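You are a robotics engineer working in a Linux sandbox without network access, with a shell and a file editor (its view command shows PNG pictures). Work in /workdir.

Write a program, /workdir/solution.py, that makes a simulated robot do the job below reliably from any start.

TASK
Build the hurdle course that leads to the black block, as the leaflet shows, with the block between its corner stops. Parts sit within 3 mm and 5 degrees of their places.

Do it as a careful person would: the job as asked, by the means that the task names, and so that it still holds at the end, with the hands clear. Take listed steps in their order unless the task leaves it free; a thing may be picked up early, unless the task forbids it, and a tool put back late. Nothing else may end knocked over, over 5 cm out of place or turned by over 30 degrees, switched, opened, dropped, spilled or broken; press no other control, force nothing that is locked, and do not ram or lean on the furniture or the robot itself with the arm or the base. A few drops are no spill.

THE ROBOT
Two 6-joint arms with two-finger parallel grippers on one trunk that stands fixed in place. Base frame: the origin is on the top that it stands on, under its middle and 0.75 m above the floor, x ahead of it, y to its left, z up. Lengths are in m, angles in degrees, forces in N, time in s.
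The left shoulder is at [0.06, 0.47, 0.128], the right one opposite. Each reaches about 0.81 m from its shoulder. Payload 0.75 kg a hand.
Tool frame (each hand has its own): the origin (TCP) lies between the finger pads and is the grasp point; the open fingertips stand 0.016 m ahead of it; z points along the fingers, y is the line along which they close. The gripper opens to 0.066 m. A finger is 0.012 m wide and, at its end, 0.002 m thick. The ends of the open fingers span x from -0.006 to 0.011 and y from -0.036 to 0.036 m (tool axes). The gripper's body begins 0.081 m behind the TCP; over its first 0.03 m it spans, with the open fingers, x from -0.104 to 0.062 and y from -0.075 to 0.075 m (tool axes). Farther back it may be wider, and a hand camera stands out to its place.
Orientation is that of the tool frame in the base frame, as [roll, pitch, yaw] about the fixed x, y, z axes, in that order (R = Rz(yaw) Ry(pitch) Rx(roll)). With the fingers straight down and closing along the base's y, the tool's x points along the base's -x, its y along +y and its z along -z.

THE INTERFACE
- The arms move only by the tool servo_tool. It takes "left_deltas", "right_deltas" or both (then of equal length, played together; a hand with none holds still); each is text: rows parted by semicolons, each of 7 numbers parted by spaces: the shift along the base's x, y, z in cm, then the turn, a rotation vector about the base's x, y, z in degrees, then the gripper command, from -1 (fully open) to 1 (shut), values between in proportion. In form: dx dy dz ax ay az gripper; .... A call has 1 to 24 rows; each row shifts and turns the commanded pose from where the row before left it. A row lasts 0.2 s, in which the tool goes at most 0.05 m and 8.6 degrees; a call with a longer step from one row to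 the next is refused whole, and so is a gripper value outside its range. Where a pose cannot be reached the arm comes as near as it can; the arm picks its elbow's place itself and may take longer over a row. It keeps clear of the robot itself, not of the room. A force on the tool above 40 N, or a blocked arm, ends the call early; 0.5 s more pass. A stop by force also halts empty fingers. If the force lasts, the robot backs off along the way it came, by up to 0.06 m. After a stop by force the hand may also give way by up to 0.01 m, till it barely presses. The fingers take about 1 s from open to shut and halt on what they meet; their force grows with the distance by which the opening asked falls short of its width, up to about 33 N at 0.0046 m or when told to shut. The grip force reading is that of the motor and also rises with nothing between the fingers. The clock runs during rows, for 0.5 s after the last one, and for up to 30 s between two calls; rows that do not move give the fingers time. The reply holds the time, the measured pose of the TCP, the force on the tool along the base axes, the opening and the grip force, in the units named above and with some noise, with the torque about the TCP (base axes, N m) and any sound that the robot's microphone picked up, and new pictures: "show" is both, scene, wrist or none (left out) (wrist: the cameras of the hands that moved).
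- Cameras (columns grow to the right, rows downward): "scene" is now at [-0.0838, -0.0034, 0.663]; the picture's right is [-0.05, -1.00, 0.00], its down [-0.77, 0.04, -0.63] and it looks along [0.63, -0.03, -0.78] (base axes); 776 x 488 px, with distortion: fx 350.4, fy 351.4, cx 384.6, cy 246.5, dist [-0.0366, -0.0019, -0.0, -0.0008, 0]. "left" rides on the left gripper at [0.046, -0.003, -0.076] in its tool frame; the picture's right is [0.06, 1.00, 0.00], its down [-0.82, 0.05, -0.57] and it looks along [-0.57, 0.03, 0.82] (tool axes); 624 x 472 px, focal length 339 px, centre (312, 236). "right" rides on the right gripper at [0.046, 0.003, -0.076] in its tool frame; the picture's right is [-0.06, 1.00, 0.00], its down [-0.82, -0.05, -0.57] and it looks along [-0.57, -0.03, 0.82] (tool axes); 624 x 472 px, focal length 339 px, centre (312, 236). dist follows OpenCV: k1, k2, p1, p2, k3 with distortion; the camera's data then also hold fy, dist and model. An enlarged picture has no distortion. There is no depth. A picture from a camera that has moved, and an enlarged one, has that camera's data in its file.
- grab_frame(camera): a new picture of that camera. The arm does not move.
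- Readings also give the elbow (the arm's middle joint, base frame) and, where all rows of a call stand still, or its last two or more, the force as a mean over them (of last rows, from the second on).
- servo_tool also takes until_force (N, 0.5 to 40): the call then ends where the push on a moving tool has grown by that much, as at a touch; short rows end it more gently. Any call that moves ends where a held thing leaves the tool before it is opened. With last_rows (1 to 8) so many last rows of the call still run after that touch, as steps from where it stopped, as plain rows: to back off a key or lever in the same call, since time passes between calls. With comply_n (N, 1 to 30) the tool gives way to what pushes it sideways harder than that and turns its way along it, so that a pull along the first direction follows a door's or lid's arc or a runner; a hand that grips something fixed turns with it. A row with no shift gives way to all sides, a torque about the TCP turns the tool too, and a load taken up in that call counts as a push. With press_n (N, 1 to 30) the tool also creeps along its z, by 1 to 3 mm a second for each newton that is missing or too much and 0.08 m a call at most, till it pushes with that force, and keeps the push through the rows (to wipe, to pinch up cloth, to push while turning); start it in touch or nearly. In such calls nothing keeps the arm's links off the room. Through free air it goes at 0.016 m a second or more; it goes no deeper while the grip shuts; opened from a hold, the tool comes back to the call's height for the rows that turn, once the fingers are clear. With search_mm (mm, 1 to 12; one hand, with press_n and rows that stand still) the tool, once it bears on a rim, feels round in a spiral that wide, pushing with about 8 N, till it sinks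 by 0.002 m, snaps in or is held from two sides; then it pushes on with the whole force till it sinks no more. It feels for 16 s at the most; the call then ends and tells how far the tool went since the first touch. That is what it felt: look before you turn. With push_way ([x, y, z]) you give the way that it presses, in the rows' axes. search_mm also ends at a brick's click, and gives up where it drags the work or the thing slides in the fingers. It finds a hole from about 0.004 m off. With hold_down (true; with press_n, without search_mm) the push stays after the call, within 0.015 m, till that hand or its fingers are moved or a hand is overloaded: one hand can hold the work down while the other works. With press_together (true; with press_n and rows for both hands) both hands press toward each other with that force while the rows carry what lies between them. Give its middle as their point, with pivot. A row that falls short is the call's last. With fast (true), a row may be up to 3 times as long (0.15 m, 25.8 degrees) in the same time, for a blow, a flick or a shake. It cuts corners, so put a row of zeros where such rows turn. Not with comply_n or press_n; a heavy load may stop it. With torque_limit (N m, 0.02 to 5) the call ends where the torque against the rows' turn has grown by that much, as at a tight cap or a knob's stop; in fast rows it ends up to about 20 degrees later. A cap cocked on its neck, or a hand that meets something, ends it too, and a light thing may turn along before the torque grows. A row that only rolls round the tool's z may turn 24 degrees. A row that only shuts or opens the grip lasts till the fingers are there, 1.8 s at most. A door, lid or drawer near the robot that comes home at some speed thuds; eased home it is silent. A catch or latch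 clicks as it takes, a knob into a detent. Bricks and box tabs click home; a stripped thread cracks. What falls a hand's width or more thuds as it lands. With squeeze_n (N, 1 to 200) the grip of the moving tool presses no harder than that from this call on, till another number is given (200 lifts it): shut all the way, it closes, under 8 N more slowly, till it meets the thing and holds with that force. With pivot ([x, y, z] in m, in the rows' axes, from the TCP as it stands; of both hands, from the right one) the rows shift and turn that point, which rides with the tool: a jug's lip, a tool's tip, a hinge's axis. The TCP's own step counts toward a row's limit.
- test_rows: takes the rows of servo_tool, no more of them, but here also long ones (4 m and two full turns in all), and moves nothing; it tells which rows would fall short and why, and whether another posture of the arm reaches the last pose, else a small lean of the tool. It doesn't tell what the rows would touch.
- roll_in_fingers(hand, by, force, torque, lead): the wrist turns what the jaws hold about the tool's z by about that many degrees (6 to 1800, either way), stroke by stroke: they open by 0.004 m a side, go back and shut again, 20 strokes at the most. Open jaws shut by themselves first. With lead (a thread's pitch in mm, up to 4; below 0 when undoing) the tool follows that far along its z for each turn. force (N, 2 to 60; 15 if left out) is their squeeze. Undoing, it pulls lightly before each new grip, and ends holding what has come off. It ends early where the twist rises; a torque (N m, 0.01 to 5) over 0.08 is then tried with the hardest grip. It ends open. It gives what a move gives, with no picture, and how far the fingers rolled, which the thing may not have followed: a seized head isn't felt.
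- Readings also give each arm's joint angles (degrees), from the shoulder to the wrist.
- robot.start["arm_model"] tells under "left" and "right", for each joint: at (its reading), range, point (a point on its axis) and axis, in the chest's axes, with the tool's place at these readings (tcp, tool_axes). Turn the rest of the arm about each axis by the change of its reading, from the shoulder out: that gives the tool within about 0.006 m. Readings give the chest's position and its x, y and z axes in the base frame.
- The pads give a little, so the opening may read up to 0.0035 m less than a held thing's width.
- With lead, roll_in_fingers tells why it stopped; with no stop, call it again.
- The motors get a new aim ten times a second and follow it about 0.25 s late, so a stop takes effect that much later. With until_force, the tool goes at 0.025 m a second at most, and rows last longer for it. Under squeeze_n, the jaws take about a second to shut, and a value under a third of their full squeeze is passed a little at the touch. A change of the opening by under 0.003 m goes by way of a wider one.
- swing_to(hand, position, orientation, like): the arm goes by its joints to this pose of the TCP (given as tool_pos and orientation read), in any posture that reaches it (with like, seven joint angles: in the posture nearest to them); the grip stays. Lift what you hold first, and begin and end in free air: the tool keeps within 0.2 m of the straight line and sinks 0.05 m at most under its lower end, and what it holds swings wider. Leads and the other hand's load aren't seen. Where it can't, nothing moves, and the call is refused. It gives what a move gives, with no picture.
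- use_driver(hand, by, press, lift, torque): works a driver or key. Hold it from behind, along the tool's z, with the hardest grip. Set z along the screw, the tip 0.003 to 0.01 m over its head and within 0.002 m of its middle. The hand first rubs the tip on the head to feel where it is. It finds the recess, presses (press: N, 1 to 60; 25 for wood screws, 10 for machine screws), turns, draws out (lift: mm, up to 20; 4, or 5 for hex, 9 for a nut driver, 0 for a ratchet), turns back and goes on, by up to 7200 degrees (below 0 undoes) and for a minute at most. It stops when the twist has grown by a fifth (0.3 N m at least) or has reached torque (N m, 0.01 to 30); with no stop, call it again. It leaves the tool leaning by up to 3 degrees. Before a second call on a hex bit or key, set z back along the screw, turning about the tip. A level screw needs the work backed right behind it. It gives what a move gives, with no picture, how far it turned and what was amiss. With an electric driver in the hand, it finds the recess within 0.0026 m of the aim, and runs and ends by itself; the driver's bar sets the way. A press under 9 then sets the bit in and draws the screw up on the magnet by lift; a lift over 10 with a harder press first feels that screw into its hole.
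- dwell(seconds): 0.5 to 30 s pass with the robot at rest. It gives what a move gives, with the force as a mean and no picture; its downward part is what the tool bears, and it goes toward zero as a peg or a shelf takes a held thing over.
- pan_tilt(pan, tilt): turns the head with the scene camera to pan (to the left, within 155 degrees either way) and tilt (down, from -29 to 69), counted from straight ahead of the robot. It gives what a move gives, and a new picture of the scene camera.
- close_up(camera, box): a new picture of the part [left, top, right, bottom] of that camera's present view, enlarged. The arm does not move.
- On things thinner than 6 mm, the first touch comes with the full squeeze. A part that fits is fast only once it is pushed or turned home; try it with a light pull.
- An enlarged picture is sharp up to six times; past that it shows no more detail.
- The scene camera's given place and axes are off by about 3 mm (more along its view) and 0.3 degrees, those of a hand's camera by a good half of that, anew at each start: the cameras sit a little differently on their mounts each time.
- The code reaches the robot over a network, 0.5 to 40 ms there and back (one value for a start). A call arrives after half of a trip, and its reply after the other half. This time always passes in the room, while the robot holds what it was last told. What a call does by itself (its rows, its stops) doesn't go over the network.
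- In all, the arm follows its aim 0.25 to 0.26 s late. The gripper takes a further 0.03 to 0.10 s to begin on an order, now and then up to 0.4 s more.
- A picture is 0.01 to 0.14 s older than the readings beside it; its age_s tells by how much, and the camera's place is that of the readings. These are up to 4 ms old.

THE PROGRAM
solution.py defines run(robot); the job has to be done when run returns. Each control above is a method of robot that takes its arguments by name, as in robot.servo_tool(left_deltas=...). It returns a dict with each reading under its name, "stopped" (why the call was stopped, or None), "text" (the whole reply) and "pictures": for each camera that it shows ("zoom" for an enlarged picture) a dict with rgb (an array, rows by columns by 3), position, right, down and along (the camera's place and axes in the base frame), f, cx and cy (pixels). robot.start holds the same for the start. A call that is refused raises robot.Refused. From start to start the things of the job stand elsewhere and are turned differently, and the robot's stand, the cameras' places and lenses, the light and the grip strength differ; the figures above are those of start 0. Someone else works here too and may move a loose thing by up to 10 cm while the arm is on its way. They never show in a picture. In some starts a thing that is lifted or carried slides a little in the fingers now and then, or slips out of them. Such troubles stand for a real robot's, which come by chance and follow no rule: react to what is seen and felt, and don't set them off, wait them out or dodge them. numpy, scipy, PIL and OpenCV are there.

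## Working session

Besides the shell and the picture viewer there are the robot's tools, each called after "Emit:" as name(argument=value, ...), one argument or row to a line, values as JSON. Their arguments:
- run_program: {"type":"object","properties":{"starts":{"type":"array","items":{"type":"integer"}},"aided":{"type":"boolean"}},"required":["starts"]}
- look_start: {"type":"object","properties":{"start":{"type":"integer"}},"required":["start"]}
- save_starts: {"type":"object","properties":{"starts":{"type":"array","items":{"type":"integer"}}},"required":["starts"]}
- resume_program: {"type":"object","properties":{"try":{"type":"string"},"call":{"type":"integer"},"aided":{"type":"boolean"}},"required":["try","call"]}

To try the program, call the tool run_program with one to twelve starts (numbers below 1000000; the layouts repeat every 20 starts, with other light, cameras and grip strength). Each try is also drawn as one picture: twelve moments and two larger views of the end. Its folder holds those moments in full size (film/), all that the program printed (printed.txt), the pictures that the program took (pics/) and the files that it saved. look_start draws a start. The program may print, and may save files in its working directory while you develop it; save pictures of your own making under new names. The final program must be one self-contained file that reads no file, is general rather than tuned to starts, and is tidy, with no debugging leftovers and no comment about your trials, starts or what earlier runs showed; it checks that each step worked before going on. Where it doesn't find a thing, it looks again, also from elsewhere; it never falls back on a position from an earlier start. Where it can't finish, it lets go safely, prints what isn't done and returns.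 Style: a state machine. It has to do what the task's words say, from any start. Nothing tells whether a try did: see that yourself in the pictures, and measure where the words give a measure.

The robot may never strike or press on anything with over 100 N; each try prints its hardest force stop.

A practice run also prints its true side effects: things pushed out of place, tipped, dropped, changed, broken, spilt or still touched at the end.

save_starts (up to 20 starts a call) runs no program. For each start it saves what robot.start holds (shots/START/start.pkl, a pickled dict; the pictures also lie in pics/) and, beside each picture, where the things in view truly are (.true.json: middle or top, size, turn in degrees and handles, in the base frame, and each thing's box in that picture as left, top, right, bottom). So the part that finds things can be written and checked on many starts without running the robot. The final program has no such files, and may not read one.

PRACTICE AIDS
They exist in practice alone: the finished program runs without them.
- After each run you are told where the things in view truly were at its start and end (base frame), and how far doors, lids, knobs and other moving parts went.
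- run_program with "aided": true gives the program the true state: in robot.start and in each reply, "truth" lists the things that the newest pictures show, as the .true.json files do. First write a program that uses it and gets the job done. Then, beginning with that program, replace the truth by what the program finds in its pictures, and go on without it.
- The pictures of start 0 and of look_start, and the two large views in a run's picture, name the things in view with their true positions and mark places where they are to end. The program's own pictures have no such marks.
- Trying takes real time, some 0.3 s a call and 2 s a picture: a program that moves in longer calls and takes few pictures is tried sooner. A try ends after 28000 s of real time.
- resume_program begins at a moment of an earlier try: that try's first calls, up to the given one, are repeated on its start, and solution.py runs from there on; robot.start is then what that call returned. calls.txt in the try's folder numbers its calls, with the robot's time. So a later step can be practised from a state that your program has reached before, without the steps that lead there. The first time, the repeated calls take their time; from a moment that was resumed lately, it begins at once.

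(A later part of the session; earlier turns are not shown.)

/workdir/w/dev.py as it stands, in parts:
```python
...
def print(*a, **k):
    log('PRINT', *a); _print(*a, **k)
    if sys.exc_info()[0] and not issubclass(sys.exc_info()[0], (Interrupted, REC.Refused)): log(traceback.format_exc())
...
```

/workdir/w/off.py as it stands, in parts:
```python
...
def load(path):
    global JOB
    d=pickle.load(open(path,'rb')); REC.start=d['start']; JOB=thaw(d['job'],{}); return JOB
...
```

```bash
cd /workdir; python w/sum.py 014 | sed -E 's/ chk ([01]\.[0-9]+) \[[0-9]+\] rot\[[^]]*\]/ \1/g' | cut -c1-330
```

```text
## 014_start66
 !!1 PRINT Set_up was interrupted: it found no way there; nothing moved !!1 SET_UP -> RECOVER !!1 RECOVER -> SET_UP
121 corner stop r c0.3 w28 l0: -> corner stop 1 lean 1 P 0.94 mm[-0.3 -0.4 -0.3]
151 corner stop r c0.3 w28 l0: -> corner stop 4 lean 1 P 0.99 mm[-0.3 0.2 -0.2]
181 corner stop r c2.5 w28 l2: -> corner stop 2 lean 30 P 0.95 mm[-0.4 -0.1 -0.4]
212 corner stop r c3.0 w38 l43: -> corner stop 3 lean 2 P 0.97 mm[-0. 0.6 -0.2]
243 block r c1.3 w51 l10: -> block lean 11 P 1.00 mm[-0.1 0.7 -0.5]
274 blue post l c0.2 w18 l10: -> near blue post lean 11 P 1.00 mm[-0.3 0.6 -0.4]
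303 blue post l c0.7 w18 l20: -> far blue post lean 21 x P 1.00 mm[-0. 0.2 0.4]
347 yellow post l c0.1 w18 l0: -> near yellow post lean 1 x P 1.00 mm[ 0.1 0.3 -0.6]
387 yellow post l c0.2 w18 l10: -> far yellow post lean 11 P 1.00 mm[-0.2 0.3 -0. ]
418 green post l c0.2 w18 l10: -> near green post lean 10 P 1.00 mm[ 0.5 0.1 -0.3]
449 green post l c0.2 w18 l10: -> far green post lean 10 P 1.00 mm[ 0.4 0.5 -0.1]
477 start cone r c3.4 w26 l25: -> start cone lean 24 P 1.00 mm[ 0.3 0.1 -0.3]
507 bar r c0.3 w12 l0: -> bar on the green posts lean 10 P 0.97 mm[ 0.9 -0.1 -0.2]
540 bar r c0.1 w12 l0: -> bar on the yellow posts lean 1 P 0.97 mm[-0.1 0.2 -0.2]
568 bar r c0.1 w12 l0: -> bar on the blue posts lean 1 P 0.97 mm[-0.1 -0. -0.5]
   verify orange 0.00 [0] rot[0. 0. 0.] mm[0. 0. 0.]
   verify blue 0.57 [49] rot[-0.1 0.4 93.5] mm[ 0.1 -0.3 0.1]
   verify blue 0.94 [52] rot[-0.1 -0.1 93.3] mm[-0.3 0.3 -1.1] !!615 PRINT The far blue post does not sit right. 0.94 mm[-0.3 0.3 -1.1] !!615 VERIFY -> SURVEY
621 blue post r c11.0 w18 l20: (held@635 [0.53, 0.52]) -> spot [ 105. -135.   11.] lean 7
657 blue post r c0.1 w18 l0: -> far blue post lean 0 P 1.00 mm[-0.5 0. 0.6]
686 bar r c6.1 w12 l10: -> spot [  90. -200.    6.] lean 0
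713 bar r c1.0 w12 l1: -> bar on the blue posts lean 1 P 0.97 mm[-0.2 -0.2 -0.7]
   verify orange 0.00 [0] rot[0. 0. 0.] mm[0. 0. 0.]
   verify blue 0.75 [56] rot[ 0.2 0.4 -3.3] mm[-0.1 -0.6 0.1]
   verify green 0.93 [72] rot[ 0.3 -1.2 91.1] mm[-0.1 0.6 0.1]
   verify purple 1.00 [67] rot[-0.3 0.8 3.8] mm[-0.3 -0.1 0. ]
   verify red 0.96 [100] rot[-0. -0.1 -0.3] mm[-1.8 0.2 0.3] 1.00 mm[ 0.4 0. -1. ] !!763 VERIFY -> FINISH [ 765 1418] 
## 014_start69
119 corner stop r c0.3 w28 l1: -> corner stop 4 lean 2 P 0.99 mm[-0.2 0.5 -0.3]
149 corner stop r c0.3 w28 l1: -> corner stop 1 lean 1 x P 0.96 mm[ 0.1 0.5 -0.1]
193 corner stop r c0.4 w28 l2: -> corner stop 3 lean 2 P 0.99 mm[-0.1 0.2 -0.1]
222 corner stop r c1.8 w28 l22: -> corner stop 2 lean 9 P 0.99 mm[ 0.3 0.7 -0.2]
250 block r c3.7 w51 l30: -> block lean 31 P 0.96 mm[-0.7 1.7 -0.4]
284 blue post l c0.2 w18 l10: -> near blue post lean 10 P 1.00 mm[-0.2 -0.4 0.1]
312 blue post l c0.7 w18 l20: -> far blue post lean 20 P 1.00 mm[0. 0.6 0.7]
341 yellow post l c0.1 w18 l0: -> near yellow post lean 0 P 1.00 mm[ 0.2 -0.1 -0.8]
370 yellow post l c0.2 w18 l10: -> far yellow post lean 10 P 0.99 mm[-0. 0.5 -0.4]
401 green post l c0.1 w18 l10: -> near green post lean 9 P 0.94 mm[-0.1 0.3 -0.3]
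429 green post l c5.3 w18 l40: -> far green post lean 39 x x P 1.00 mm[ 0.4 -0.2 -0.3]
478 start cone r c15.1 w26 l23: -> spot [125. 119.  13.] lean 49
506 start cone l c7.9 w26 l45: (held@516 [0.49, 0.0]) -> start cone lean 45 -> start cone lean 18 -> spot [405. 310.  19.] lean 42
546 start cone l c3.4 w26 l25: (remeasure@549 [0.56]) (held@556 [0.52, 0.97]) -> start cone lean 26 x P 1.00 mm[ 0.3 0.1 -0. ]
590 bar r c1.3 w12 l10: -> bar on the green posts lean 23 P 0.92 mm[ 0.1 -0.1 0.1] !!622 CHOOSE -> SEARCH !!651 SEARCH -> EXAMINE !!651 CHOOSE -> SEARCH !!664 SEARCH -> EXAMINE
664 bar r c0.8 w12 l0: -> bar on the yellow posts lean 11 P 0.98 mm[-0.5 0.1 -0.5]
701 bar r c2.5 w12 l0: !!707 PRINT The fingers did not get hold of the bar.
721 bar r c3.8 w12 l10: -> bar on the blue posts lean 0 P 0.96 mm[ 1.2 -0.1 -0.8]
   verify orange 0.00 [0] rot[0. 0. 0.] mm[0. 0. 0.]
   verify orange 0.75 [92] rot[-4.1 -0.7 -2.3] mm[ 0.7 -0.7 -0.2]
   verify black 0.71 [101] rot[ 0.4 1.2 -0.6] mm[-2.1 1.5 0. ]
   verify red 0.94 [102] rot[ 0. -0.1 0.1] mm[-1.7 0.2 0.2] 0.99 mm[-0.3 0.4 0.2] !!769 VERIFY -> FINISH [ 771 1566] 
## 014_start70
116 corner stop r c0.3 w28 l2: -> corner stop 1 lean 2 P 0.98 mm[ 0.1 -0.1 -0.5]
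150 corner stop r c0.3 w28 l2: -> corner stop 4 lean 2 x x P 0.98 mm[-0.5 -0. -0.5]
199 corner stop r c2.4 w38 l19: -> corner stop 3 lean 15 P 0.97 mm[-0.5 0.2 0. ]
234 corner stop r c14.2 w12 l30: -> spot [245.  51.  28.] lean 45
261 corner stop l c6.2 w12 l49: -> corner stop 2 lean 42 x P 0.73 mm[ 0.4 -0.5 0.5]
306 block l c4.7 w51 l11: -> spot [ 115. -125.    0.] lean 10 (held@319 [0.54, 1.0])
331 block r c0.0 w51 l0: -> block lean 1 P 0.88 mm[-0.6 -0.3 -0.3]
360 blue post l c0.1 w18 l0: -> near blue post lean 1 P 1.00 mm[-0.4 -0.3 0.5]
391 blue post l c0.2 w18 l10: -> far blue post lean 10 x P 1.00 mm[0.4 0.6 0.4]
431 yellow post l c0.1 w18 l0: -> near yellow post lean 0 P 0.96 mm[ 0.2 -0. -0.2]
460 yellow post l c0.1 w18 l0: -> far yellow post lean 1 P 1.00 mm[ 0.2 0. -0. ]
492 green post l c0.1 w18 l10: -> near green post lean 10 P 1.00 mm[ 0.2 0.5 -0.2]
521 green post l c0.1 w18 l10: -> far green post lean 10 P 1.00 mm[ 0.1 0.5 -0. ]
552 start cone r c3.4 w26 l25: -> start cone lean 26 P 1.00 mm[-0.2 0.3 0.4]
585 bar r c1.0 w12 l0: -> bar on the green posts lean 21 P 0.91 mm[ 0.7 0.3 -0.3]
617 bar r c0.3 w12 l0: -> bar on the yellow posts lean 10 P 0.97 mm[-0.3 -0.1 -0.5]
645 bar r c1.7 w12 l0: -> bar on the blue posts lean 1 P 0.99 mm[-1.1 -0.2 -0.3]
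   verify orange 0.00 [0] rot[0. 0. 0.] mm[0. 0. 0.]
   verify red 0.96 [98] rot[-0. -0.1 0.2] mm[-2.3 0.2 0.3] !!690 VERIFY -> FINISH [ 690 1233] 
## 014_start78
114 corner stop r c0.3 w28 l0: -> corner stop 1 lean 1 P 0.98 mm[ 0.1 0.7 -0.3]
143 corner stop r c0.3 w28 l0: -> corner stop 4 lean 1 P 0.99 mm[ 0.4 0.5 -0.2]
173 corner stop r c0.4 w28 l6: -> corner stop 2 lean 1 x x P 0.97 mm[-0.1 0.5 0.1]
222 corner stop r c5.4 w28 l38: -> corner stop 3 lean 1 x x x x x x x x x P 0.99 mm[-0.3 -0.1 0.1]
338 block l c2.3 w51 l30: -> block lean 29 P 0.96 mm[-1.3 0.2 -0.1]
368 blue post l c0.1 w18 l0: -> near blue post lean 0 P 1.00 mm[-0.5 -0.1 0.2]
397 blue post l c0.2 w18 l10: -> far blue post lean 10 x P 1.00 mm[-0.5 0. 0. ]
438 yellow post l c0.1 w18 l0: -> near yellow post lean 0 P 1.00 mm[-0.5 0.6 -0.1]
467 yellow post l c0.2 w18 l0: -> far yellow post lean 0 P 1.00 mm[-0.3 0.7 -0. ]
496 green post l c0.2 w18 l11: -> near green post lean 10 P 1.00 mm[-0.4 0.3 -0.1]
525 green post l c0.7 w18 l20: -> far green post lean 19 P 1.00 mm[-0.4 0.7 0.1]
555 start cone r c14.3 w26 l5: -> spot [ 107. -133.   13.] lean 26
583 start cone l c7.4 w26 l45: (held@593 [0.56, 0.86]) -> start cone lean 45 -> start cone lean 45 -> spot [125. 115.  11.] lean 43
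623 start cone l c3.4 w26 l25: -> start cone lean 23 P 1.00 mm[-0.3 -0.2 -0.3]
652 bar r c3.4 w12 l5: -> bar on the green posts lean 40 P 0.96 mm[ 1. 0. -0.]
685 bar r c1.2 w12 l5: -> bar on the yellow posts lean 22 P 0.94 mm[ 2.2 0.2 -0.2]
714 bar r c1.6 w12 l0: -> bar on the blue posts lean 10 P 0.97 mm[-0.1 0.2 -0.5]
   verify yellow 0.61 [54] rot[ 2.4 -0.4 -0.5] mm[-0.2 2. 0. ] !!761 VERIFY -> FINISH [ 761 1444] 
```

```bash
cd /workdir; head -4 runs/014_start66/calls.txt; python - <<'E'
import pickle
c=pickle.load(open('/workdir/runs/014_start66/calls.pkl','rb'))['calls']
for x in c[:4]: print(x[0],x[1],str(x[2])[:150],x[3]['left_tool_pos'],x[3]['right_tool_pos'])
E
sed -n '/^\[ 222.*CHOOSE -> INS/,/^\[ 333/p' runs/014_start78/log.txt | grep -v -e SURVEY -e EXAMINE| cut -c1-175 | sed -E 's/ +/ /g'; sed -n '/^\[ 685.*CHOOSE -> INS/,/^\[ 712/p' runs/014_start78/log.txt | grep -v -e SURVEY -e EXAMINE| cut -c1-195 | sed -E 's/ +/ /g'
```

```text
1 3.5 s swing_to
2 4.3 s swing_to
3 7.6 s swing_to
4 8.7 s pan_tilt
1 swing_to {'hand': 'left', 'position': [0.1, 0.72, 0.28], 'like': [-80.90972307917767, -19.274260276455045, 0.0, 99.90125878719901, -6.643311105038036e-15, 99.3 [0.101, 0.7234, 0.2742] [0.3259, -0.138, 0.2165]
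2 swing_to {'hand': 'left', 'position': [0.1, 0.72, 0.28], 'like': [-80.90972307917767, -19.274260276455045, 0.0, 99.90125878719901, -6.643311105038036e-15, 99.3 [0.1009, 0.7233, 0.2741] [0.3259, -0.138, 0.2165]
3 swing_to {'hand': 'right', 'position': [0.1, -0.72, 0.28], 'like': [-80.90972307917768, -19.274260276455045, 0.0, 99.90125878719901, 6.643311105038037e-15, 99. [0.1009, 0.7229, 0.2738] [0.1016, -0.7245, 0.2738]
4 pan_tilt {'pan': 0, 'tilt': 52} [0.1006, 0.7229, 0.2736] [0.1016, -0.7229, 0.2737]
[ 222 434] CHOOSE -> INSPECT corner stop right cost 5.4 w28 open 35 lean 38 at [ 470. -429. 24.]
[ 225 442] remeasure corner stop True [0.98 0.94] [104 95] merits [2.88] rot[-0.3 -0. -0.2] mm[ 0.4 -0.4 0.6] truth e=[-2.2 -0. -0.4] tilt 38/38 yaw 1.2/1.0
[ 225 442] INSPECT -> GRASP corner stop right cost 5.4 w28 open 35 lean 38 at [ 471. -430. 25.]
[ 233 452] GRASP -> CARRY 
[ 235 454] held [0.99 0.95] [86 58] rot[0.5 0.3 0.2] mm[0.1 0.5 0.3] w 26.90 truth e=[-2.4 -0.5 0.5] tilt 38/38 yaw 0.9/1.0
[ 237 465] CARRY -> SEAT corner stop 3 lean 1
[ 239 467] held [0.82 0. ] [67 0] rot[ 0.1 -0.1 0.6] mm[0.2 0. 1.3] w 26.90 truth e=[-0.3 0.8 -0.3] tilt 0/1 yaw 179.2/180.0
[ 240 468] sight 25 0.86 rot[-0. -0.1 -0.1] mm[ 0.3 -0.2 -0.1]
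[ 244 475] push False [-0.3 0.2 22.4] [ 0.6 -0.3 19.1] [ 0.6 0.5 13.8] *[ 1.2 -0.5 8.5]
[ 248 481] held [0.82 0. ] [67 0] rot[0.2 0. 0.1] mm[-0. -0. 0.] w 26.90 truth e=[-0.4 0.6 -0.1] tilt 0/1 yaw 179.4/-180.0
[ 249 481] sight 26 0.90 rot[-0. -0.1 -0.1] mm[ 0.2 -0.1 -0.1]
[ 254 490] push False [-0.5 -0.4 22.1] [ 0.1 0.3 17.2] [ 0.7 -0.8 13.6] [ 0.4 -0.3 13.7] *[0.4 0.1 9.2]
[ 258 495] held [0.83 0. ] [68 0] rot[ 0.4 -0.1 0. ] mm[-0. -0. -0.] w 26.90 truth e=[0.2 0.7 0. ] tilt 0/1 yaw -179.9/-179.0
[ 259 495] sight 26 0.90 rot[ 0. -0.1 -0.1] mm[ 0.1 -0.2 -0.2]
[ 263 501] push False [ 0.3 -1.4 22.9] [ 0. 0.6 18.7] [-0.2 0.4 14.7] *[ 0.1 -0. 8.7]
[ 267 506] held [0.83 0. ] [68 0] rot[ 0.1 -0.1 0. ] mm[ 0. -0. -0.1] w 26.90 truth e=[-0. 0.5 0.2] tilt 0/1 yaw -179.8/-179.0
[ 268 506] sight 21 0.78 rot[-0. -0.1 -0.1] mm[ 0.2 -0.2 -0.1]
[ 272 513] push False [-1.1 -0.4 25.6] [ 0.9 0.7 16.8] [ 0.4 0.4 13.1] *[-0.1 -0.3 8.7]
[ 276 519] held [0.82 0. ] [67 0] rot[ 0.1 -0. 0. ] mm[-0. -0. 0.] w 26.90 truth e=[-0.9 0.2 -0.3] tilt 0/1 yaw 179.8/-179.0
[ 277 520] sight 24 0.89 rot[-0. -0.1 -0.1] mm[ 0.2 -0.3 -0. ]
[ 282 528] push False [-0.6 -1.2 18.8] [-1.5 -0.2 17.9] [-0.4 1.3 15.4] [ 0. 0.1 14. ] *[ 0.7 -0.6 9.5]
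[ 286 533] held [0.79 0. ] [65 0] rot[-0.4 -0.1 0.1] mm[-0.1 0.1 -0. ] w 26.90 truth e=[-0.1 0.2 -1.1] tilt 1/2 yaw 179.9/-179.0
[ 287 533] sight 29 1.00 rot[-0. -0.1 -0.1] mm[ 0.1 -0.2 -0.3]
[ 291 539] push False [ 1. 0.3 24.4] [-0.9 -0.6 13.8] [-0.3 -0.1 13.3] *[1.1 0.4 9.2]
[ 295 544] held [0.83 0. ] [68 0] rot[-0.2 -0. -0. ] mm[-0. -0. 0.] w 26.90 truth e=[-0.3 0.6 -0.7] tilt 0/1 yaw -180.0/-179.0
[ 296 544] sight 23 0.85 rot[-0. -0.1 -0.1] mm[ 0.2 -0.2 -0.3]
[ 300 550] push False [ 0.3 1.4 24.9] [ 0.2 -0.2 18.3] [ 0.3 0.2 14.9] *[0.9 0.3 8.1]
[ 304 554] held [0.82 0. ] [67 0] rot[ 0.3 -0.1 -0.1] mm[ 0. -0. -0.1] w 26.90 truth e=[-0.1 0.8 -0.6] tilt 0/1 yaw 180.0/-179.0
[ 305 555] sight 19 0.70 rot[-0. -0. -0.] mm[ 0.3 -0.2 -0.2]
[ 309 560] push False [-0.8 1.2 22.9] [ 0.4 -0.7 18.1] [ 0.3 0. 13.4] *[ 2.2 1.9 10.4]
[ 313 564] held [0.82 0. ] [67 0] rot[-0.3 0.1 0.1] mm[-0. 0.1 0.1] w 26.90 truth e=[-0.4 0.6 -0.6] tilt 0/1 yaw 179.8/-179.0
[ 314 565] sight 29 1.00 rot[-0. -0.1 -0.1] mm[ 0. -0.4 -0.3]
[ 318 571] push False [ 2.3 1.5 26. ] [ 1.3 2.4 20.3] [ 0.3 0.3 15.1] *[ 1.7 2.6 10.3]
[ 322 576] held [0.83 0. ] [68 0] rot[-0.1 -0. -0. ] mm[ 0. 0. -0.] w 26.90 truth e=[-0.6 0.5 0.1] tilt 0/1 yaw -180.0/-179.0
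[ 323 576] sight 25 0.93 rot[-0. -0.1 -0.1] mm[ 0.1 -0.4 -0.4]
[ 327 582] push True [ 0.3 0.3 21.7] [ 0.2 0.4 19.2] [ 0.5 0.1 13.3] *[ 1.6 -0.2 -0.2]
[ 327 582] SEAT -> RELEASE 
[ 331 586] sight 19 0.90 rot[ 0. -0.1 -0. ] mm[ 0.1 -0. -0.3]
[ 331 586] learn right 19 0.90 before rot[ 0. -0.1 -0. ] mm[ 0.1 -0. -0.3] after rot[ 0. -0.1 -0. ] mm[ 0. -0. -0.3]
[ 332 587] check corner stop 3 0.99 [89] rot[-0.1 0.5 0.7] mm[-0.3 -0.1 0.1]
[ 338 597] == done 4 known 15
[ 338 597] CHOOSE -> INSPECT block left cost 2.3 w51 open 66 lean 30 at [489. 9. 58.]
[ 341 604] remeasure block True [1. 0.85] [ 74 109] merits [2.5] rot[0.1 0.2 0. ] mm[-2. 1. 1.] truth e=[-1.2 -0.2 -0.4] tilt 0/0 yaw 171.6/-98.0
[ 341 604] INSPECT -> GRASP block left cost 2.3 w51 open 66 lean 30 at [487. 10. 59.]
[ 348 614] GRASP -> CARRY 
[ 350 616] held [0.83 0.77] [45 36] rot[ 0.1 -0.2 -0.2] mm[-1.4 0.2 1.2] w 50.40 truth e=[ 0.3 -0. -0.9] tilt 1/1 yaw 171.1/-99.0
[ 351 619] CARRY -> SEAT block lean 29
[ 353 621] held [0.81 0. ] [44 0] rot[0.3 0.1 0. ] mm[-0. -0.1 0. ] w 50.40 truth e=[-0.5 -0.8 -0.6] tilt 1/1 yaw 179.8/-90.0
[ 354 621] sight 23 0.82 rot[ 0.1 -0.1 0. ] mm[-0.7 -0.5 0.5]
[ 358 628] push True [ 0.4 0.5 25.5] [-0.4 0.2 19.4] [-0.4 0.6 18.2] *[ 0.6 0.5 -0.2]
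[ 358 628] SEAT -> RELEASE 
[ 361 631] sight 86 0.91 rot[ 0. -0.4 -0. ] mm[-1.5 0.2 -0.4]
[ 361 631] learn left 86 0.91 before rot[ 0. -0.4 -0. ] mm[-1.5 0.2 -0.4] after rot[ 0. -0.3 -0.1] mm[-1.2 0.2 -0.4]
[ 362 632] check block 0.96 [71] rot[-0.2 0.2 -0. ] mm[-1.3 0.2 -0.1]
[ 368 643] == done 5 known 15
[ 368 644] CHOOSE -> INSPECT blue post left cost 0.1 w18 open 34 lean 0 at [435. 476. 83.]
[ 370 649] remeasure blue post True [1. 0.99] [64 88] merits [2.88 2.69] rot[ 0. -0.1 -0.1] mm[-0.1 -0.7 1.5] truth e=[ 1.5 -0. 0.5] tilt 0/0 yaw 4.0/-86.0
[ 370 649] INSPECT -> GRASP blue post left cost 0.1 w18 open 34 lean 0 at [435. 476. 84.]
[ 375 657] GRASP -> CARRY 
[ 377 659] held [0.94 0.98] [61 64] rot[ 0.2 -0. 0.2] mm[0.2 0.1 0.9] w 16.80 truth e=[1.7 0.3 0.1] tilt 0/0 yaw 3.3/-86.0
[ 379 666] CARRY -> SEAT near blue post lean 0
[ 381 668] held [0.92 1. ] [61 26] rot[-0.1 0.2 0.3] mm[-0.2 0.1 0.1] w 16.80 truth e=[-0.4 0.3 -0.1] tilt 0/0 yaw -0.6/-90.0
[ 382 669] sight 35 0.97 rot[ 0. -0. 0.] mm[0.3 0.2 0.1]
[ 386 674] push True [-0.4 -0.5 23.5] [ 0.3 -0.2 18.3] [-0.3 0.4 13.7] *[-0.1 0.4 -0.2]
[ 386 674] SEAT -> RELEASE 
[ 390 681] sight 101 0.96 rot[ 0.1 -0.1 -0.1] mm[-0.2 0.1 -0.2]
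[ 390 681] learn left 101 0.96 before rot[ 0.1 -0.1 -0.1] mm[-0.2 0.1 -0.2] after rot[ 0.1 -0.1 -0.1] mm[-0.2 0. -0.2]
[ 391 682] check near blue post 1.00 [57] rot[ 0. -0. 0.1] mm[-0.5 -0.1 0.2]
[ 397 692] == done 6 known 15
[ 397 692] CHOOSE -> INSPECT blue post left cost 0.2 w18 open 34 lean 10 at [364. 471. 84.]
[ 399 695] remeasure blue post True [1. 1.] [70 85] merits [2.9 2.71] rot[ 0. -0.1 0.2] mm[-0.5 -0.6 0.6] truth e=[1.3 0.1 0.1] tilt 0/0 yaw 4.0/-86.0
[ 399 695] INSPECT -> GRASP blue post left cost 0.2 w18 open 34 lean 10 at [364. 471. 84.]
[ 404 703] GRASP -> CARRY 
[ 406 705] held [0.82 1. ] [61 50] rot[ 0.5 -0. -0.2] mm[-0.1 0.2 0.2] w 16.80 truth e=[1.2 0.4 0.4] tilt 1/1 yaw 4.0/-86.0
[ 407 711] CARRY -> SEAT far blue post lean 10
[ 409 713] held [0.84 1. ] [64 31] rot[-0.3 -0.2 0.7] mm[ 0.2 -0.1 1.5] w 16.80 truth e=[ 0.1 -0.7 0.4] tilt 1/0 yaw -0.9/-90.0
[ 410 713] sight 40 0.95 rot[ 0. -0. 0.] mm[ 0.2 0.3 -0. ]
[ 417 724] push False [ 1.9 1. 22.9] [-0.3 0.4 17.2] [-0.3 0.1 10.9] [ 0.2 -2.5 14.9] [-0.9 2.6 13.4] [ 2.7 -0.6 16.6] *[ 3.3 -2. 10.4]
[ 421 729] held [0.81 1. ] [61 31] rot[-0.6 0.3 -0. ] mm[ 0. 0.1 -0.1] w 16.80 truth e=[-0.1 -0.2 0.3] tilt 0/1 yaw -0.4/-90.0
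[ 422 730] sight 37 0.93 rot[ 0. -0. 0.] mm[0.3 0.3 0. ]
[ 427 737] push True [ 1.4 -0. 23.8] [-0.5 -0. 17.2] [-0.2 -0.7 12. ] [ 0.1 -0. 13.2] *[0.1 0.6 0.6]
[ 427 737] SEAT -> RELEASE 
[ 431 742] sight 32 1.00 rot[ 0.1 -0. 0. ] mm[0.1 0.1 0.2]
[ 431 742] learn left 32 1.00 before rot[ 0.1 -0. 0. ] mm[0.1 0.1 0.2] after rot[ 0.1 -0. 0. ] mm[0.1 0. 0.2]
[ 432 742] check far blue post 1.00 [71] rot[-0. -0.2 0.6] mm[-0.5 0. 0. ]
[ 438 753] == done 7 known 15
[ 438 754] CHOOSE -> INSPECT yellow post left cost 0.1 w18 open 34 lean 0 at [367. 383. 65.]
[ 441 760] remeasure yellow post True [1. 1.] [73 88] merits [2.9 2.68] rot[ 0. -0.1 0.3] mm[-0.2 0.3 0.7] truth e=[ 0.9 1.2 -0.3] tilt 0/0 yaw -175.5/-86.0
[ 441 760] INSPECT -> GRASP yellow post left cost 0.1 w18 open 34 lean 0 at [367. 384. 66.]
[ 446 768] GRASP -> CARRY 
[ 448 770] held [0.84 1. ] [74 52] rot[ 0. -0.3 0.3] mm[-0.6 0.3 1.9] w 17.30 truth e=[ 0.6 0.8 -2. ] tilt 0/0 yaw -175.1/-85.0
[ 449 774] CARRY -> SEAT near yellow post lean 0
[ 451 776] held [0.82 1. ] [72 13] rot[ 0. -0.5 -0.1] mm[ 0.4 -0. -0.4] w 17.30 truth e=[ 0.3 0.9 -1.6] tilt 1/0 yaw -179.7/-90.0
[ 452 777] sight 45 0.87 rot[ 0. -0.1 -0. ] mm[-0.4 0.3 0.6]
[ 456 783] push True [-0.4 0.2 22.8] [ 0. -0.6 19.4] [ 0.2 -0.5 14.7] *[ 0.2 0.2 -1.1]
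[ 456 783] SEAT -> RELEASE 
[ 460 788] sight 90 0.98 rot[ 0. -0.4 -0.1] mm[-0.9 0. -0.4]
[ 460 789] learn left 90 0.98 before rot[ 0. -0.4 -0.1] mm[-0.9 0. -0.4] after rot[ 0. -0.3 -0.1] mm[-0.8 0.1 -0.4]
[ 461 789] check near yellow post 1.00 [71] rot[-0.2 -0.1 0.3] mm[-0.5 0.6 -0.1]
[ 467 799] == done 8 known 15
[ 467 799] CHOOSE -> INSPECT yellow post left cost 0.2 w18 open 34 lean 0 at [438. 388. 65.]
[ 470 804] remeasure yellow post True [1. 1.] [73 89] merits [2.9 2.68] rot[-0. -0. 0.2] mm[-0.4 0.1 0.7] truth e=[ 0.9 1. -0.3] tilt 0/0 yaw 4.3/-86.0
[ 470 805] INSPECT -> GRASP yellow post left cost 0.2 w18 open 34 lean 0 at [437. 388. 66.]
[ 475 813] GRASP -> CARRY 
[ 477 815] held [0.84 1. ] [73 54] rot[-0. -0.3 0.4] mm[-0.4 0.2 2. ] w 17.30 truth e=[ 0.5 0.5 -1.7] tilt 0/0 yaw 4.0/-86.0
[ 478 820] CARRY -> SEAT far yellow post lean 0
[ 480 822] held [0.83 0.79] [72 27] rot[-0.1 -0.3 -0.1] mm[ 0.2 -0. -0.1] w 17.30 truth e=[ 0. 0.4 -2. ] tilt 0/1 yaw 0.4/-89.0
[ 481 823] sight 24 0.83 rot[-0. -0. -0.1] mm[ 0.2 -0.1 0.2]
[ 485 831] push True [ 0.4 0.5 24.3] [ 0.5 -0.2 18.6] [ 0.4 0.1 13.8] *[ 0.6 -0.2 -0.6]
[ 485 831] SEAT -> RELEASE 
[ 489 836] sight 65 0.94 rot[ 0. -0. 0.] mm[-0. -0. -0.]
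[ 489 836] learn left 65 0.94 before rot[ 0. -0. 0.] mm[-0. -0. -0.] after rot[ 0. -0. 0.] mm[-0. -0. -0.]
[ 490 836] check far yellow post 1.00 [72] rot[-0.2 -0.1 0.3] mm[-0.3 0.7 -0. ]
[ 496 849] == done 9 known 15
[ 496 850] CHOOSE -> INSPECT green post left cost 0.2 w18 open 34 lean 11 at [494. 182. 42.]
[ 499 856] remeasure green post True [1. 1.] [102 127] merits [2.92 2.72] rot[-0.2 -0.2 -1.3] mm[-0.1 -0.3 0.4] truth e=[ 0.5 0.1 -0.3] tilt 1/0 yaw 107.1/17.0
[ 499 857] INSPECT -> GRASP green post left cost 0.2 w18 open 34 lean 11 at [494. 182. 42.]
[ 504 864] GRASP -> CARRY 
[ 506 866] held [0.96 1. ] [102 41] rot[ 0.9 -0.1 0.5] mm[-0.2 0.2 0.7] w 17.00 truth e=[ 0.9 -0.2 -0.2] tilt 1/1 yaw 106.4/17.0
[ 507 871] CARRY -> SEAT near green post lean 10
[ 509 873] held [0.93 1. ] [99 27] rot[-0.1 -0.9 -0.1] mm[0.1 0. 1.3] w 17.00 truth e=[ 0.2 0.5 -1.5] tilt 1/1 yaw -0.1/-90.0
[ 510 874] sight 34 0.76 rot[-0. -0.1 0. ] mm[-0.3 -0.3 -0.2]
[ 514 881] push True [-0.5 -0.8 21. ] [ 0.2 -0.6 19.1] [ 0.4 -0. 13.4] *[ 0.1 -0.7 -0.7]
[ 514 881] SEAT -> RELEASE 
[ 518 884] sight 99 0.93 rot[ 0. -0.4 -0.1] mm[-0.8 0.1 -0.6]
[ 518 885] learn left 99 0.93 before rot[ 0. -0.4 -0.1] mm[-0.8 0.1 -0.6] after rot[ 0. -0.4 -0.1] mm[-0.7 0.1 -0.6]
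[ 519 885] check near green post 1.00 [92] rot[-0.7 -0.1 0.2] mm[-0.4 0.3 -0.1]
[ 525 894] == done 10 known 15
[ 525 894] CHOOSE -> INSPECT green post left cost 0.7 w18 open 34 lean 20 at [511. 93. 43.]
[ 528 902] remeasure green post True [1. 0.98] [116 127] merits [2.92 2.73] rot[ 0.1 -0.2 0. ] mm[ 0.1 0.2 -0.1] truth e=[-0.3 -0.5 -0.3] tilt 1/0 yaw 97.6/8.0
[ 528 903] INSPECT -> GRASP green post left cost 0.7 w18 open 34 lean 21 at [511. 93. 42.]
[ 534 912] GRASP -> CARRY 
[ 536 914] held [0.95 0. ] [109 0] rot[-0.1 -0.7 -0.2] mm[-0.8 0.3 0.6] w 17.00 truth e=[ 0.1 -0.6 -0.4] tilt 1/0 yaw 98.2/8.0
[ 537 919] CARRY -> SEAT far green post lean 19
[ 539 921] held [0.93 1. ] [106 63] rot[0.1 1.3 0.2] mm[-0.3 -0. 0.3] w 17.00 truth e=[ 0.7 -0.4 -0.2] tilt 1/1 yaw -0.4/-90.0
[ 540 922] sight 26 0.70 rot[ 0. -0.1 -0.1] mm[-0. 0.1 -0.2]
[ 544 929] push True [-0.1 -0.2 22.5] [-0.5 0.8 15.3] [-0.2 0.7 12.7] *[ 0.4 0.1 -0.9]
[ 544 929] SEAT -> RELEASE 
[ 548 934] sight 83 0.92 rot[-0. -0. 0.] mm[ 0. 0.3 -0.2]
[ 548 934] learn left 83 0.92 before rot[-0. -0. 0.] mm[ 0. 0.3 -0.2] after rot[-0. -0. 0.] mm[ 0. 0.2 -0.2]
[ 549 935] check far green post 1.00 [103] rot[-1.1 -0.1 0.5] mm[-0.4 0.7 0.1]
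[ 555 944] == done 11 known 15
[ 555 976] CHOOSE -> INSPECT start cone right cost 14.3 w26 open 42 lean 5 at [ 499. -130. 26.]
[ 558 999] remeasure start cone True [0.96 0.96] [95 64] merits [2.84] rot[-1.1 -0.5 0.3] mm[ 0.9 -0.4 -0.1] truth e=[-0.6 -0.6 -0.6] tilt 113/114 yaw 24.5/-77.0
[ 558 999] INSPECT -> GRASP start cone right cost 14.5 w26 open 42 lean 6 at [ 500. -131. 26.]
[ 565 1009] GRASP -> CARRY 
[ 567 1011] held [0.79 1. ] [68 12] rot[-0.5 -1. 0.4] mm[-0.5 0.6 -0.6] w 24.60 truth e=[-0.8 -0.1 0.6] tilt 115/116 yaw 25.6/-76.0
[ 568 1016] CARRY -> SEAT spot [ 107. -133. 13.] lean 26
[ 570 1018] held [0.88 1. ] [76 38] rot[-2.7 0. -1.8] mm[-0.1 0.1 0.1] w 24.60 truth e=[-0.4 1.2 -0.2] tilt 90/91 yaw 129.7/-44.0
[ 573 1023] SEAT -> RELEASE 
[ 577 1028] remeasure start cone True [0.98] [97] merits [2.88] rot[-2.4 -2.4 0.2] mm[-0.6 0.8 -0.3] truth e=[-0.8 1.4 -0.3] tilt 90/90 yaw 136.0/-45.0
[ 583 1040] == done 11 known 15
[ 583 1079] CHOOSE -> INSPECT start cone left cost 7.4 w26 open 42 lean 45 at [ 115. -123. 23.]
[ 586 1100] remeasure start cone True [0.88] [58] merits [2.66] rot[-1.4 0.3 -0.1] mm[-0.5 -0.3 0.4] truth e=[-1.4 1.1 0.2] tilt 91/90 yaw 119.6/-45.0
[ 586 1100] INSPECT -> GRASP start cone left cost 7.5 w26 open 42 lean 46 at [ 115. -123. 24.]
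[ 591 1107] GRASP -> CARRY 
[ 593 1109] held [0.56 0.86] [36 59] rot[-18.1 0. 18.8] mm[-0.6 0.3 1. ] w 24.60 truth e=[-1.2 1.2 -0.5] tilt 91/90 yaw 133.8/-45.0
[ 595 1118] CARRY -> SEAT start cone lean 45
[ 597 1120] held [0.76 0.96] [55 65] rot[ 11.2 1.9 -10.7] mm[-1.1 0.1 4.4] w 24.60 truth e=[-1.5 -0.4 -3.9] tilt 2/1 yaw 15.7/110.0
[ 598 1121] sight 36 0.92 rot[ 0. -0. 0.] mm[ 0.1 0. -0.2]
[ 598 1121] SEAT -> CARRY 
[ 600 1123] held [0.71 0.91] [52 62] rot[-11.4 0.3 12.3] mm[ 0.2 -0. -0.7] w 24.60 truth e=[-1.2 0. -3. ] tilt 2/1 yaw -1.1/110.0
[ 600 1123] CARRY -> SEAT start cone lean 45
[ 602 1125] held [0.71 0.93] [51 63] rot[ 10.6 -0. -11.8] mm[-0.1 0. 0.2] w 24.60 truth e=[-1.4 0. -3.3] tilt 2/1 yaw 14.7/110.0
[ 603 1126] sight 38 0.97 rot[ 0. -0. 0.] mm[ 0. 0. -0.2]
[ 603 1126] SEAT -> CARRY 
[ 605 1128] held [0.62 0.95] [45 63] rot[ 6.2 -0.4 -7.2] mm[ 0.3 0. -0.7] w 24.60 truth e=[-1.1 0.2 -2.8] tilt 2/1 yaw 24.3/110.0
[ 608 1188] CARRY -> SEAT spot [125. 115. 11.] lean 43
[ 610 1190] held [0.74 0.97] [53 38] rot[ 2.7 1. -3.1] mm[-1. 0.1 2.6] w 24.60 truth e=[ 2.2 -0.9 -5.9] tilt 1/1 yaw 139.4/-139.0
[ 613 1194] SEAT -> RELEASE 
[ 617 1198] remeasure start cone True [1.] [64] merits [2.92] rot[ 0.1 0.1 -2.7] mm[-3.3 3.4 0.4] truth e=[-0.5 1. 0.2] tilt 0/0 yaw -47.7/-144.0
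[ 623 1210] == done 11 known 15
[ 623 1210] CHOOSE -> INSPECT start cone left cost 3.4 w26 open 42 lean 25 at [120. 120. 31.]
[ 626 1217] remeasure start cone True [0.99] [79] merits [2.9] rot[ 0.1 0.1 -1.4] mm[-0.5 0. -0.4] truth e=[-1. 1.1 -0.2] tilt 0/0 yaw -49.1/-144.0
[ 626 1217] INSPECT -> GRASP start cone left cost 3.4 w26 open 42 lean 25 at [119. 120. 30.]
[ 631 1224] GRASP -> CARRY 
[ 633 1226] held [0.68 0. ] [57 0] rot[ 1.9 -1.8 4.1] mm[-0.2 0.3 0.1] w 24.40 truth e=[-1.2 0.5 0.1] tilt 2/0 yaw -53.3/-144.0
[ 634 1231] CARRY -> SEAT start cone lean 23
[ 636 1234] held [0.73 0. ] [61 0] rot[0.1 0. 0.2] mm[-0. -0. 0.] w 24.40 truth e=[ 0.1 -0.2 0.5] tilt 0/1 yaw -0.2/-91.0
[ 637 1235] sight 32 0.70 rot[ 0. 0. -0.] mm[-0.1 0.4 -0.4]
[ 641 1241] push True [-0.1 0. 23.4] [-0.1 -0.3 18.4] [-0.1 0.3 12.9] *[ 0.1 -0.2 1.3]
[ 641 1241] SEAT -> RELEASE 
[ 645 1247] sight 36 0.92 rot[ 0.1 0. -0. ] mm[-0.2 0.3 0. ]
[ 645 1247] learn left 36 0.92 before rot[ 0.1 0. -0. ] mm[-0.2 0.3 0. ] after rot[ 0. 0. -0.] mm[-0.1 0.2 0.1]
[ 646 1247] check start cone 1.00 [70] rot[-0.5 1.4 0.4] mm[-0.3 -0.2 -0.3]
[ 652 1255] == done 12 known 15
[ 652 1257] CHOOSE -> INSPECT bar right cost 3.4 w12 open 28 lean 5 at [ 297. -437. 25.]
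[ 654 1263] remeasure bar True [0.97 0.98] [64 97] merits [2.25] rot[ 0. -0. 0.] mm[ 1.1 -0.6 0.5] truth e=[-1.7 0.8 0.9] tilt 5/11 yaw 75.5/-14.0
[ 654 1264] INSPECT -> GRASP bar right cost 3.4 w12 open 28 lean 5 at [ 298. -438. 25.]
[ 660 1272] GRASP -> CARRY 
[ 662 1274] held [0.95 0.93] [52 54] rot[-0. -0.1 0.1] mm[0.3 0.7 0.6] w 10.80 truth e=[-1.8 0.5 0.1] tilt 4/11 yaw 75.1/-14.0
[ 664 1282] CARRY -> SEAT bar on the green posts lean 40
[ 666 1284] held [0.95 0.96] [52 48] rot[-0. -0. 0.1] mm[ 0. 0. -0.] w 10.80 truth e=[0.4 0.2 0.5] tilt 40/50 yaw -0.5/-90.0
[ 667 1285] sight 41 0.98 rot[ 0. 0. -0.] mm[-0.3 -0. -0.2]
[ 674 1296] push True [ 1. 0.3 21.7] [ 0. 1. 14.2] [ 1.5 -0.7 8.4] [ 0.7 1.7 13. ] [-0.9 0.1 6.3] [ 0.6 1.2 10. ] *[ 0.8 0.1 -0.2]
[ 674 1296] SEAT -> RELEASE 
[ 678 1303] sight 43 0.96 rot[-0. 0.1 -0. ] mm[-0.3 -0.2 -0.2]
[ 678 1303] learn right 43 0.96 before rot[-0. 0.1 -0. ] mm[-0.3 -0.2 -0.2] after rot[-0. 0.1 -0. ] mm[-0.2 -0.1 -0. ]
[ 679 1304] check bar on the green posts 0.96 [55] rot[0. 0.1 0.1] mm[ 1. 0. -0.]
[ 685 1316] == done 13 known 15
[ 685 1317] CHOOSE -> INSPECT bar right cost 1.2 w12 open 28 lean 5 at [ 394. -442. 25.]
[ 687 1324] remeasure bar True [0.97 0.95] [67 93] merits [2.19] rot[-0.1 -0. -0. ] mm[ 1.1 -0.3 -0.5] truth e=[-1.9 0.7 0. ] tilt 4/11 yaw 97.4/7.0
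[ 687 1325] INSPECT -> GRASP bar right cost 1.2 w12 open 28 lean 6 at [ 395. -443. 24.]
[ 692 1334] GRASP -> CARRY 
[ 694 1335] held [0.78 0.96] [38 45] rot[-0. -0.2 -0.1] mm[-0.7 0.6 -0.6] w 10.80 truth e=[-0.7 1. 1.1] tilt 4/10 yaw 96.9/6.0
[ 696 1344] CARRY -> SEAT bar on the yellow posts lean 22
[ 698 1346] held [0.92 0.95] [45 38] rot[0. 0.2 0.2] mm[ 0.1 0.1 -0.1] w 10.80 truth e=[ 0. -0. 0.1] tilt 20/30 yaw -180.0/90.0
[ 699 1347] sight 59 0.97 rot[ 0. -0. 0.] mm[0. 0.1 0.4]
[ 703 1354] push True [ 1.9 -0.7 14.9] [ 0.4 -0.2 9.5] [0.4 0.3 7.8] *[2.5 0.3 0.4]
[ 703 1354] SEAT -> RELEASE 
[ 707 1360] sight 75 1.00 rot[0. 0. 0.] mm[-0.1 -0. -0. ]
[ 707 1360] learn right 75 1.00 before rot[0. 0. 0.] mm[-0.1 -0. -0. ] after rot[0. 0. 0.] mm[-0. -0. -0.]
[ 708 1361] check bar on the yellow posts 0.94 [59] rot[-0. -0.1 -0. ] mm[ 2.2 0.2 -0.2]
[ 714 1372] == done 14 known 15
[ 714 1372] CHOOSE -> INSPECT bar right cost 1.6 w12 open 28 lean 0 at [ 515. -429. 19.]
[ 717 1380] remeasure bar True [0.97 0.99] [76 82] merits [2.39] rot[0.1 0. 0.1] mm[ 1.5 -0.8 0.1] truth e=[-1.5 -0.8 0.6] tilt 0/0 yaw 92.1/2.0
[ 717 1381] INSPECT -> GRASP bar right cost 1.6 w12 open 28 lean 0 at [ 516. -429. 19.]
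[ 722 1390] GRASP -> CARRY 
[ 724 1392] held [0.96 0.99] [65 76] rot[-0. 1.7 0.8] mm[-0.1 0.5 0.8] w 10.60 truth e=[-1.6 -0.7 0.8] tilt 3/3 yaw 91.5/2.0
[ 726 1402] CARRY -> SEAT bar on the blue posts lean 10
[ 728 1404] held [0.96 1. ] [65 33] rot[-0. -0.2 -0.2] mm[-0.1 -0.1 0.2] w 10.60 truth e=[-0.3 0.3 0.3] tilt 9/10 yaw -0.1/-90.0
[ 729 1405] sight 56 0.90 rot[ 0. 0. -0.] mm[-0.1 -0. -0. ]
[ 735 1412] push True [ 1.3 -0.6 15.7] [-0.6 1.4 14.5] [-0. 0.2 4.3] [ 0.9 -0.4 9.8] [ 0.2 -0.3 8.2] *[-0.2 0.4 0.1]
[ 735 1412] SEAT -> RELEASE 
[ 739 1417] sight 63 0.97 rot[ 0. 0. -0.] mm[-0. -0. -0.1]
[ 739 1417] learn right 63 0.97 before rot[ 0. 0. -0.] mm[-0. -0. -0.1] after rot[ 0. 0. -0.] mm[-0. -0. -0.1]
[ 740 1418] check bar on the blue posts 0.97 [77] rot[-0. -0.3 0. ] mm[-0.1 0.2 -0.5]
[ 746 1429] == done 15 known 15
[ 746 1429] CHOOSE -> VERIFY bar right cost 1.6 w12 open 28 lean 0 at [ 516. -429. 19.]
[ 747 1431] verify orange 0.90 [81] rot[-0.7 0.3 -0.1] mm[-0.1 0.3 0.1]
[ 748 1432] verify orange 1.00 [36] rot[1. 0.6 0.5] mm[ 0.6 0.4 -0. ]
[ 749 1433] verify orange 1.00 [73] rot[-0.6 -0.4 1. ] mm[-0.1 -0.2 0.1]
[ 750 1433] verify orange 0.88 [101] rot[-2.1 -0.5 -0.6] mm[ 0.5 -0.2 -0. ]
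[ 751 1434] verify black 0.70 [103] rot[-0.3 -0.4 0.1] mm[-1.2 0.8 0.2]
[ 752 1435] verify blue 0.97 [65] rot[-0.1 -0.4 0.6] mm[-0.9 0.5 0.2]
[ 753 1436] verify blue 0.99 [72] rot[-0.1 -0.3 -0.1] mm[-0.5 0.3 0. ]
[ 754 1437] verify yellow 0.61 [54] rot[ 2.4 -0.4 -0.5] mm[-0.2 2. 0. ]
[ 755 1438] verify yellow 1.00 [67] rot[-0.1 0. -0.5] mm[-0.5 0.4 0. ]
[ 756 1439] verify green 0.96 [55] rot[-0.1 -0.2 -0.3] mm[-0.7 0.3 -0. ]
[ 757 1440] verify green 0.99 [68] rot[-0. -0.5 -0. ] mm[-0.3 0.4 -0.1]
[ 758 1441] verify purple 1.00 [66] rot[-0.7 1.1 1.4] mm[-0.5 -0.2 0.1]
[ 759 1442] verify red 0.94 [99] rot[-0. -0.1 0. ] mm[-0.3 0.2 0.2]
[ 760 1443] verify red 0.89 [97] rot[-0. -0. -0.] mm[0.8 0.3 0.3]
[ 761 1444] verify red 0.95 [100] rot[-0. -0.1 0. ] mm[-1.5 0.3 0.3]
[ 761 1444] VERIFY -> FINISH 
[ 761 1444] FINISH -> DONE 
[ 685 1317] CHOOSE -> INSPECT bar right cost 1.2 w12 open 28 lean 5 at [ 394. -442. 25.]
[ 687 1324] remeasure bar True [0.97 0.95] [67 93] merits [2.19] rot[-0.1 -0. -0. ] mm[ 1.1 -0.3 -0.5] truth e=[-1.9 0.7 0. ] tilt 4/11 yaw 97.4/7.0
[ 687 1325] INSPECT -> GRASP bar right cost 1.2 w12 open 28 lean 6 at [ 395. -443. 24.]
[ 692 1334] GRASP -> CARRY 
[ 694 1335] held [0.78 0.96] [38 45] rot[-0. -0.2 -0.1] mm[-0.7 0.6 -0.6] w 10.80 truth e=[-0.7 1. 1.1] tilt 4/10 yaw 96.9/6.0
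[ 696 1344] CARRY -> SEAT bar on the yellow posts lean 22
[ 698 1346] held [0.92 0.95] [45 38] rot[0. 0.2 0.2] mm[ 0.1 0.1 -0.1] w 10.80 truth e=[ 0. -0. 0.1] tilt 20/30 yaw -180.0/90.0
[ 699 1347] sight 59 0.97 rot[ 0. -0. 0.] mm[0. 0.1 0.4]
[ 703 1354] push True [ 1.9 -0.7 14.9] [ 0.4 -0.2 9.5] [0.4 0.3 7.8] *[2.5 0.3 0.4]
[ 703 1354] SEAT -> RELEASE 
[ 707 1360] sight 75 1.00 rot[0. 0. 0.] mm[-0.1 -0. -0. ]
[ 707 1360] learn right 75 1.00 before rot[0. 0. 0.] mm[-0.1 -0. -0. ] after rot[0. 0. 0.] mm[-0. -0. -0.]
[ 708 1361] check bar on the yellow posts 0.94 [59] rot[-0. -0.1 -0. ] mm[ 2.2 0.2 -0.2]
[ 714 1372] == done 14 known 15
[ 714 1372] CHOOSE -> INSPECT bar right cost 1.6 w12 open 28 lean 0 at [ 515. -429. 19.]
[ 717 1380] remeasure bar True [0.97 0.99] [76 82] merits [2.39] rot[0.1 0. 0.1] mm[ 1.5 -0.8 0.1] truth e=[-1.5 -0.8 0.6] tilt 0/0 yaw 92.1/2.0
[ 717 1381] INSPECT -> GRASP bar right cost 1.6 w12 open 28 lean 0 at [ 516. -429. 19.]
[ 722 1390] GRASP -> CARRY 
[ 724 1392] held [0.96 0.99] [65 76] rot[-0. 1.7 0.8] mm[-0.1 0.5 0.8] w 10.60 truth e=[-1.6 -0.7 0.8] tilt 3/3 yaw 91.5/2.0
[ 726 1402] CARRY -> SEAT bar on the blue posts lean 10
[ 728 1404] held [0.96 1. ] [65 33] rot[-0. -0.2 -0.2] mm[-0.1 -0.1 0.2] w 10.60 truth e=[-0.3 0.3 0.3] tilt 9/10 yaw -0.1/-90.0
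[ 729 1405] sight 56 0.90 rot[ 0. 0. -0.] mm[-0.1 -0. -0. ]
[ 735 1412] push True [ 1.3 -0.6 15.7] [-0.6 1.4 14.5] [-0. 0.2 4.3] [ 0.9 -0.4 9.8] [ 0.2 -0.3 8.2] *[-0.2 0.4 0.1]
[ 735 1412] SEAT -> RELEASE 
[ 739 1417] sight 63 0.97 rot[ 0. 0. -0.] mm[-0. -0. -0.1]
[ 739 1417] learn right 63 0.97 before rot[ 0. 0. -0.] mm[-0. -0. -0.1] after rot[ 0. 0. -0.] mm[-0. -0. -0.1]
[ 740 1418] check bar on the blue posts 0.97 [77] rot[-0. -0.3 0. ] mm[-0.1 0.2 -0.5]
[ 746 1429] == done 15 known 15
[ 746 1429] CHOOSE -> VERIFY bar right cost 1.6 w12 open 28 lean 0 at [ 516. -429. 19.]
[ 747 1431] verify orange 0.90 [81] rot[-0.7 0.3 -0.1] mm[-0.1 0.3 0.1]
[ 748 1432] verify orange 1.00 [36] rot[1. 0.6 0.5] mm[ 0.6 0.4 -0. ]
[ 749 1433] verify orange 1.00 [73] rot[-0.6 -0.4 1. ] mm[-0.1 -0.2 0.1]
[ 750 1433] verify orange 0.88 [101] rot[-2.1 -0.5 -0.6] mm[ 0.5 -0.2 -0. ]
[ 751 1434] verify black 0.70 [103] rot[-0.3 -0.4 0.1] mm[-1.2 0.8 0.2]
[ 752 1435] verify blue 0.97 [65] rot[-0.1 -0.4 0.6] mm[-0.9 0.5 0.2]
[ 753 1436] verify blue 0.99 [72] rot[-0.1 -0.3 -0.1] mm[-0.5 0.3 0. ]
[ 754 1437] verify yellow 0.61 [54] rot[ 2.4 -0.4 -0.5] mm[-0.2 2. 0. ]
[ 755 1438] verify yellow 1.00 [67] rot[-0.1 0. -0.5] mm[-0.5 0.4 0. ]
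[ 756 1439] verify green 0.96 [55] rot[-0.1 -0.2 -0.3] mm[-0.7 0.3 -0. ]
[ 757 1440] verify green 0.99 [68] rot[-0. -0.5 -0. ] mm[-0.3 0.4 -0.1]
[ 758 1441] verify purple 1.00 [66] rot[-0.7 1.1 1.4] mm[-0.5 -0.2 0.1]
[ 759 1442] verify red 0.94 [99] rot[-0. -0.1 0. ] mm[-0.3 0.2 0.2]
[ 760 1443] verify red 0.89 [97] rot[-0. -0. -0.] mm[0.8 0.3 0.3]
[ 761 1444] verify red 0.95 [100] rot[-0. -0.1 0. ] mm[-1.5 0.3 0.3]
[ 761 1444] VERIFY -> FINISH 
[ 761 1444] FINISH -> DONE 
```

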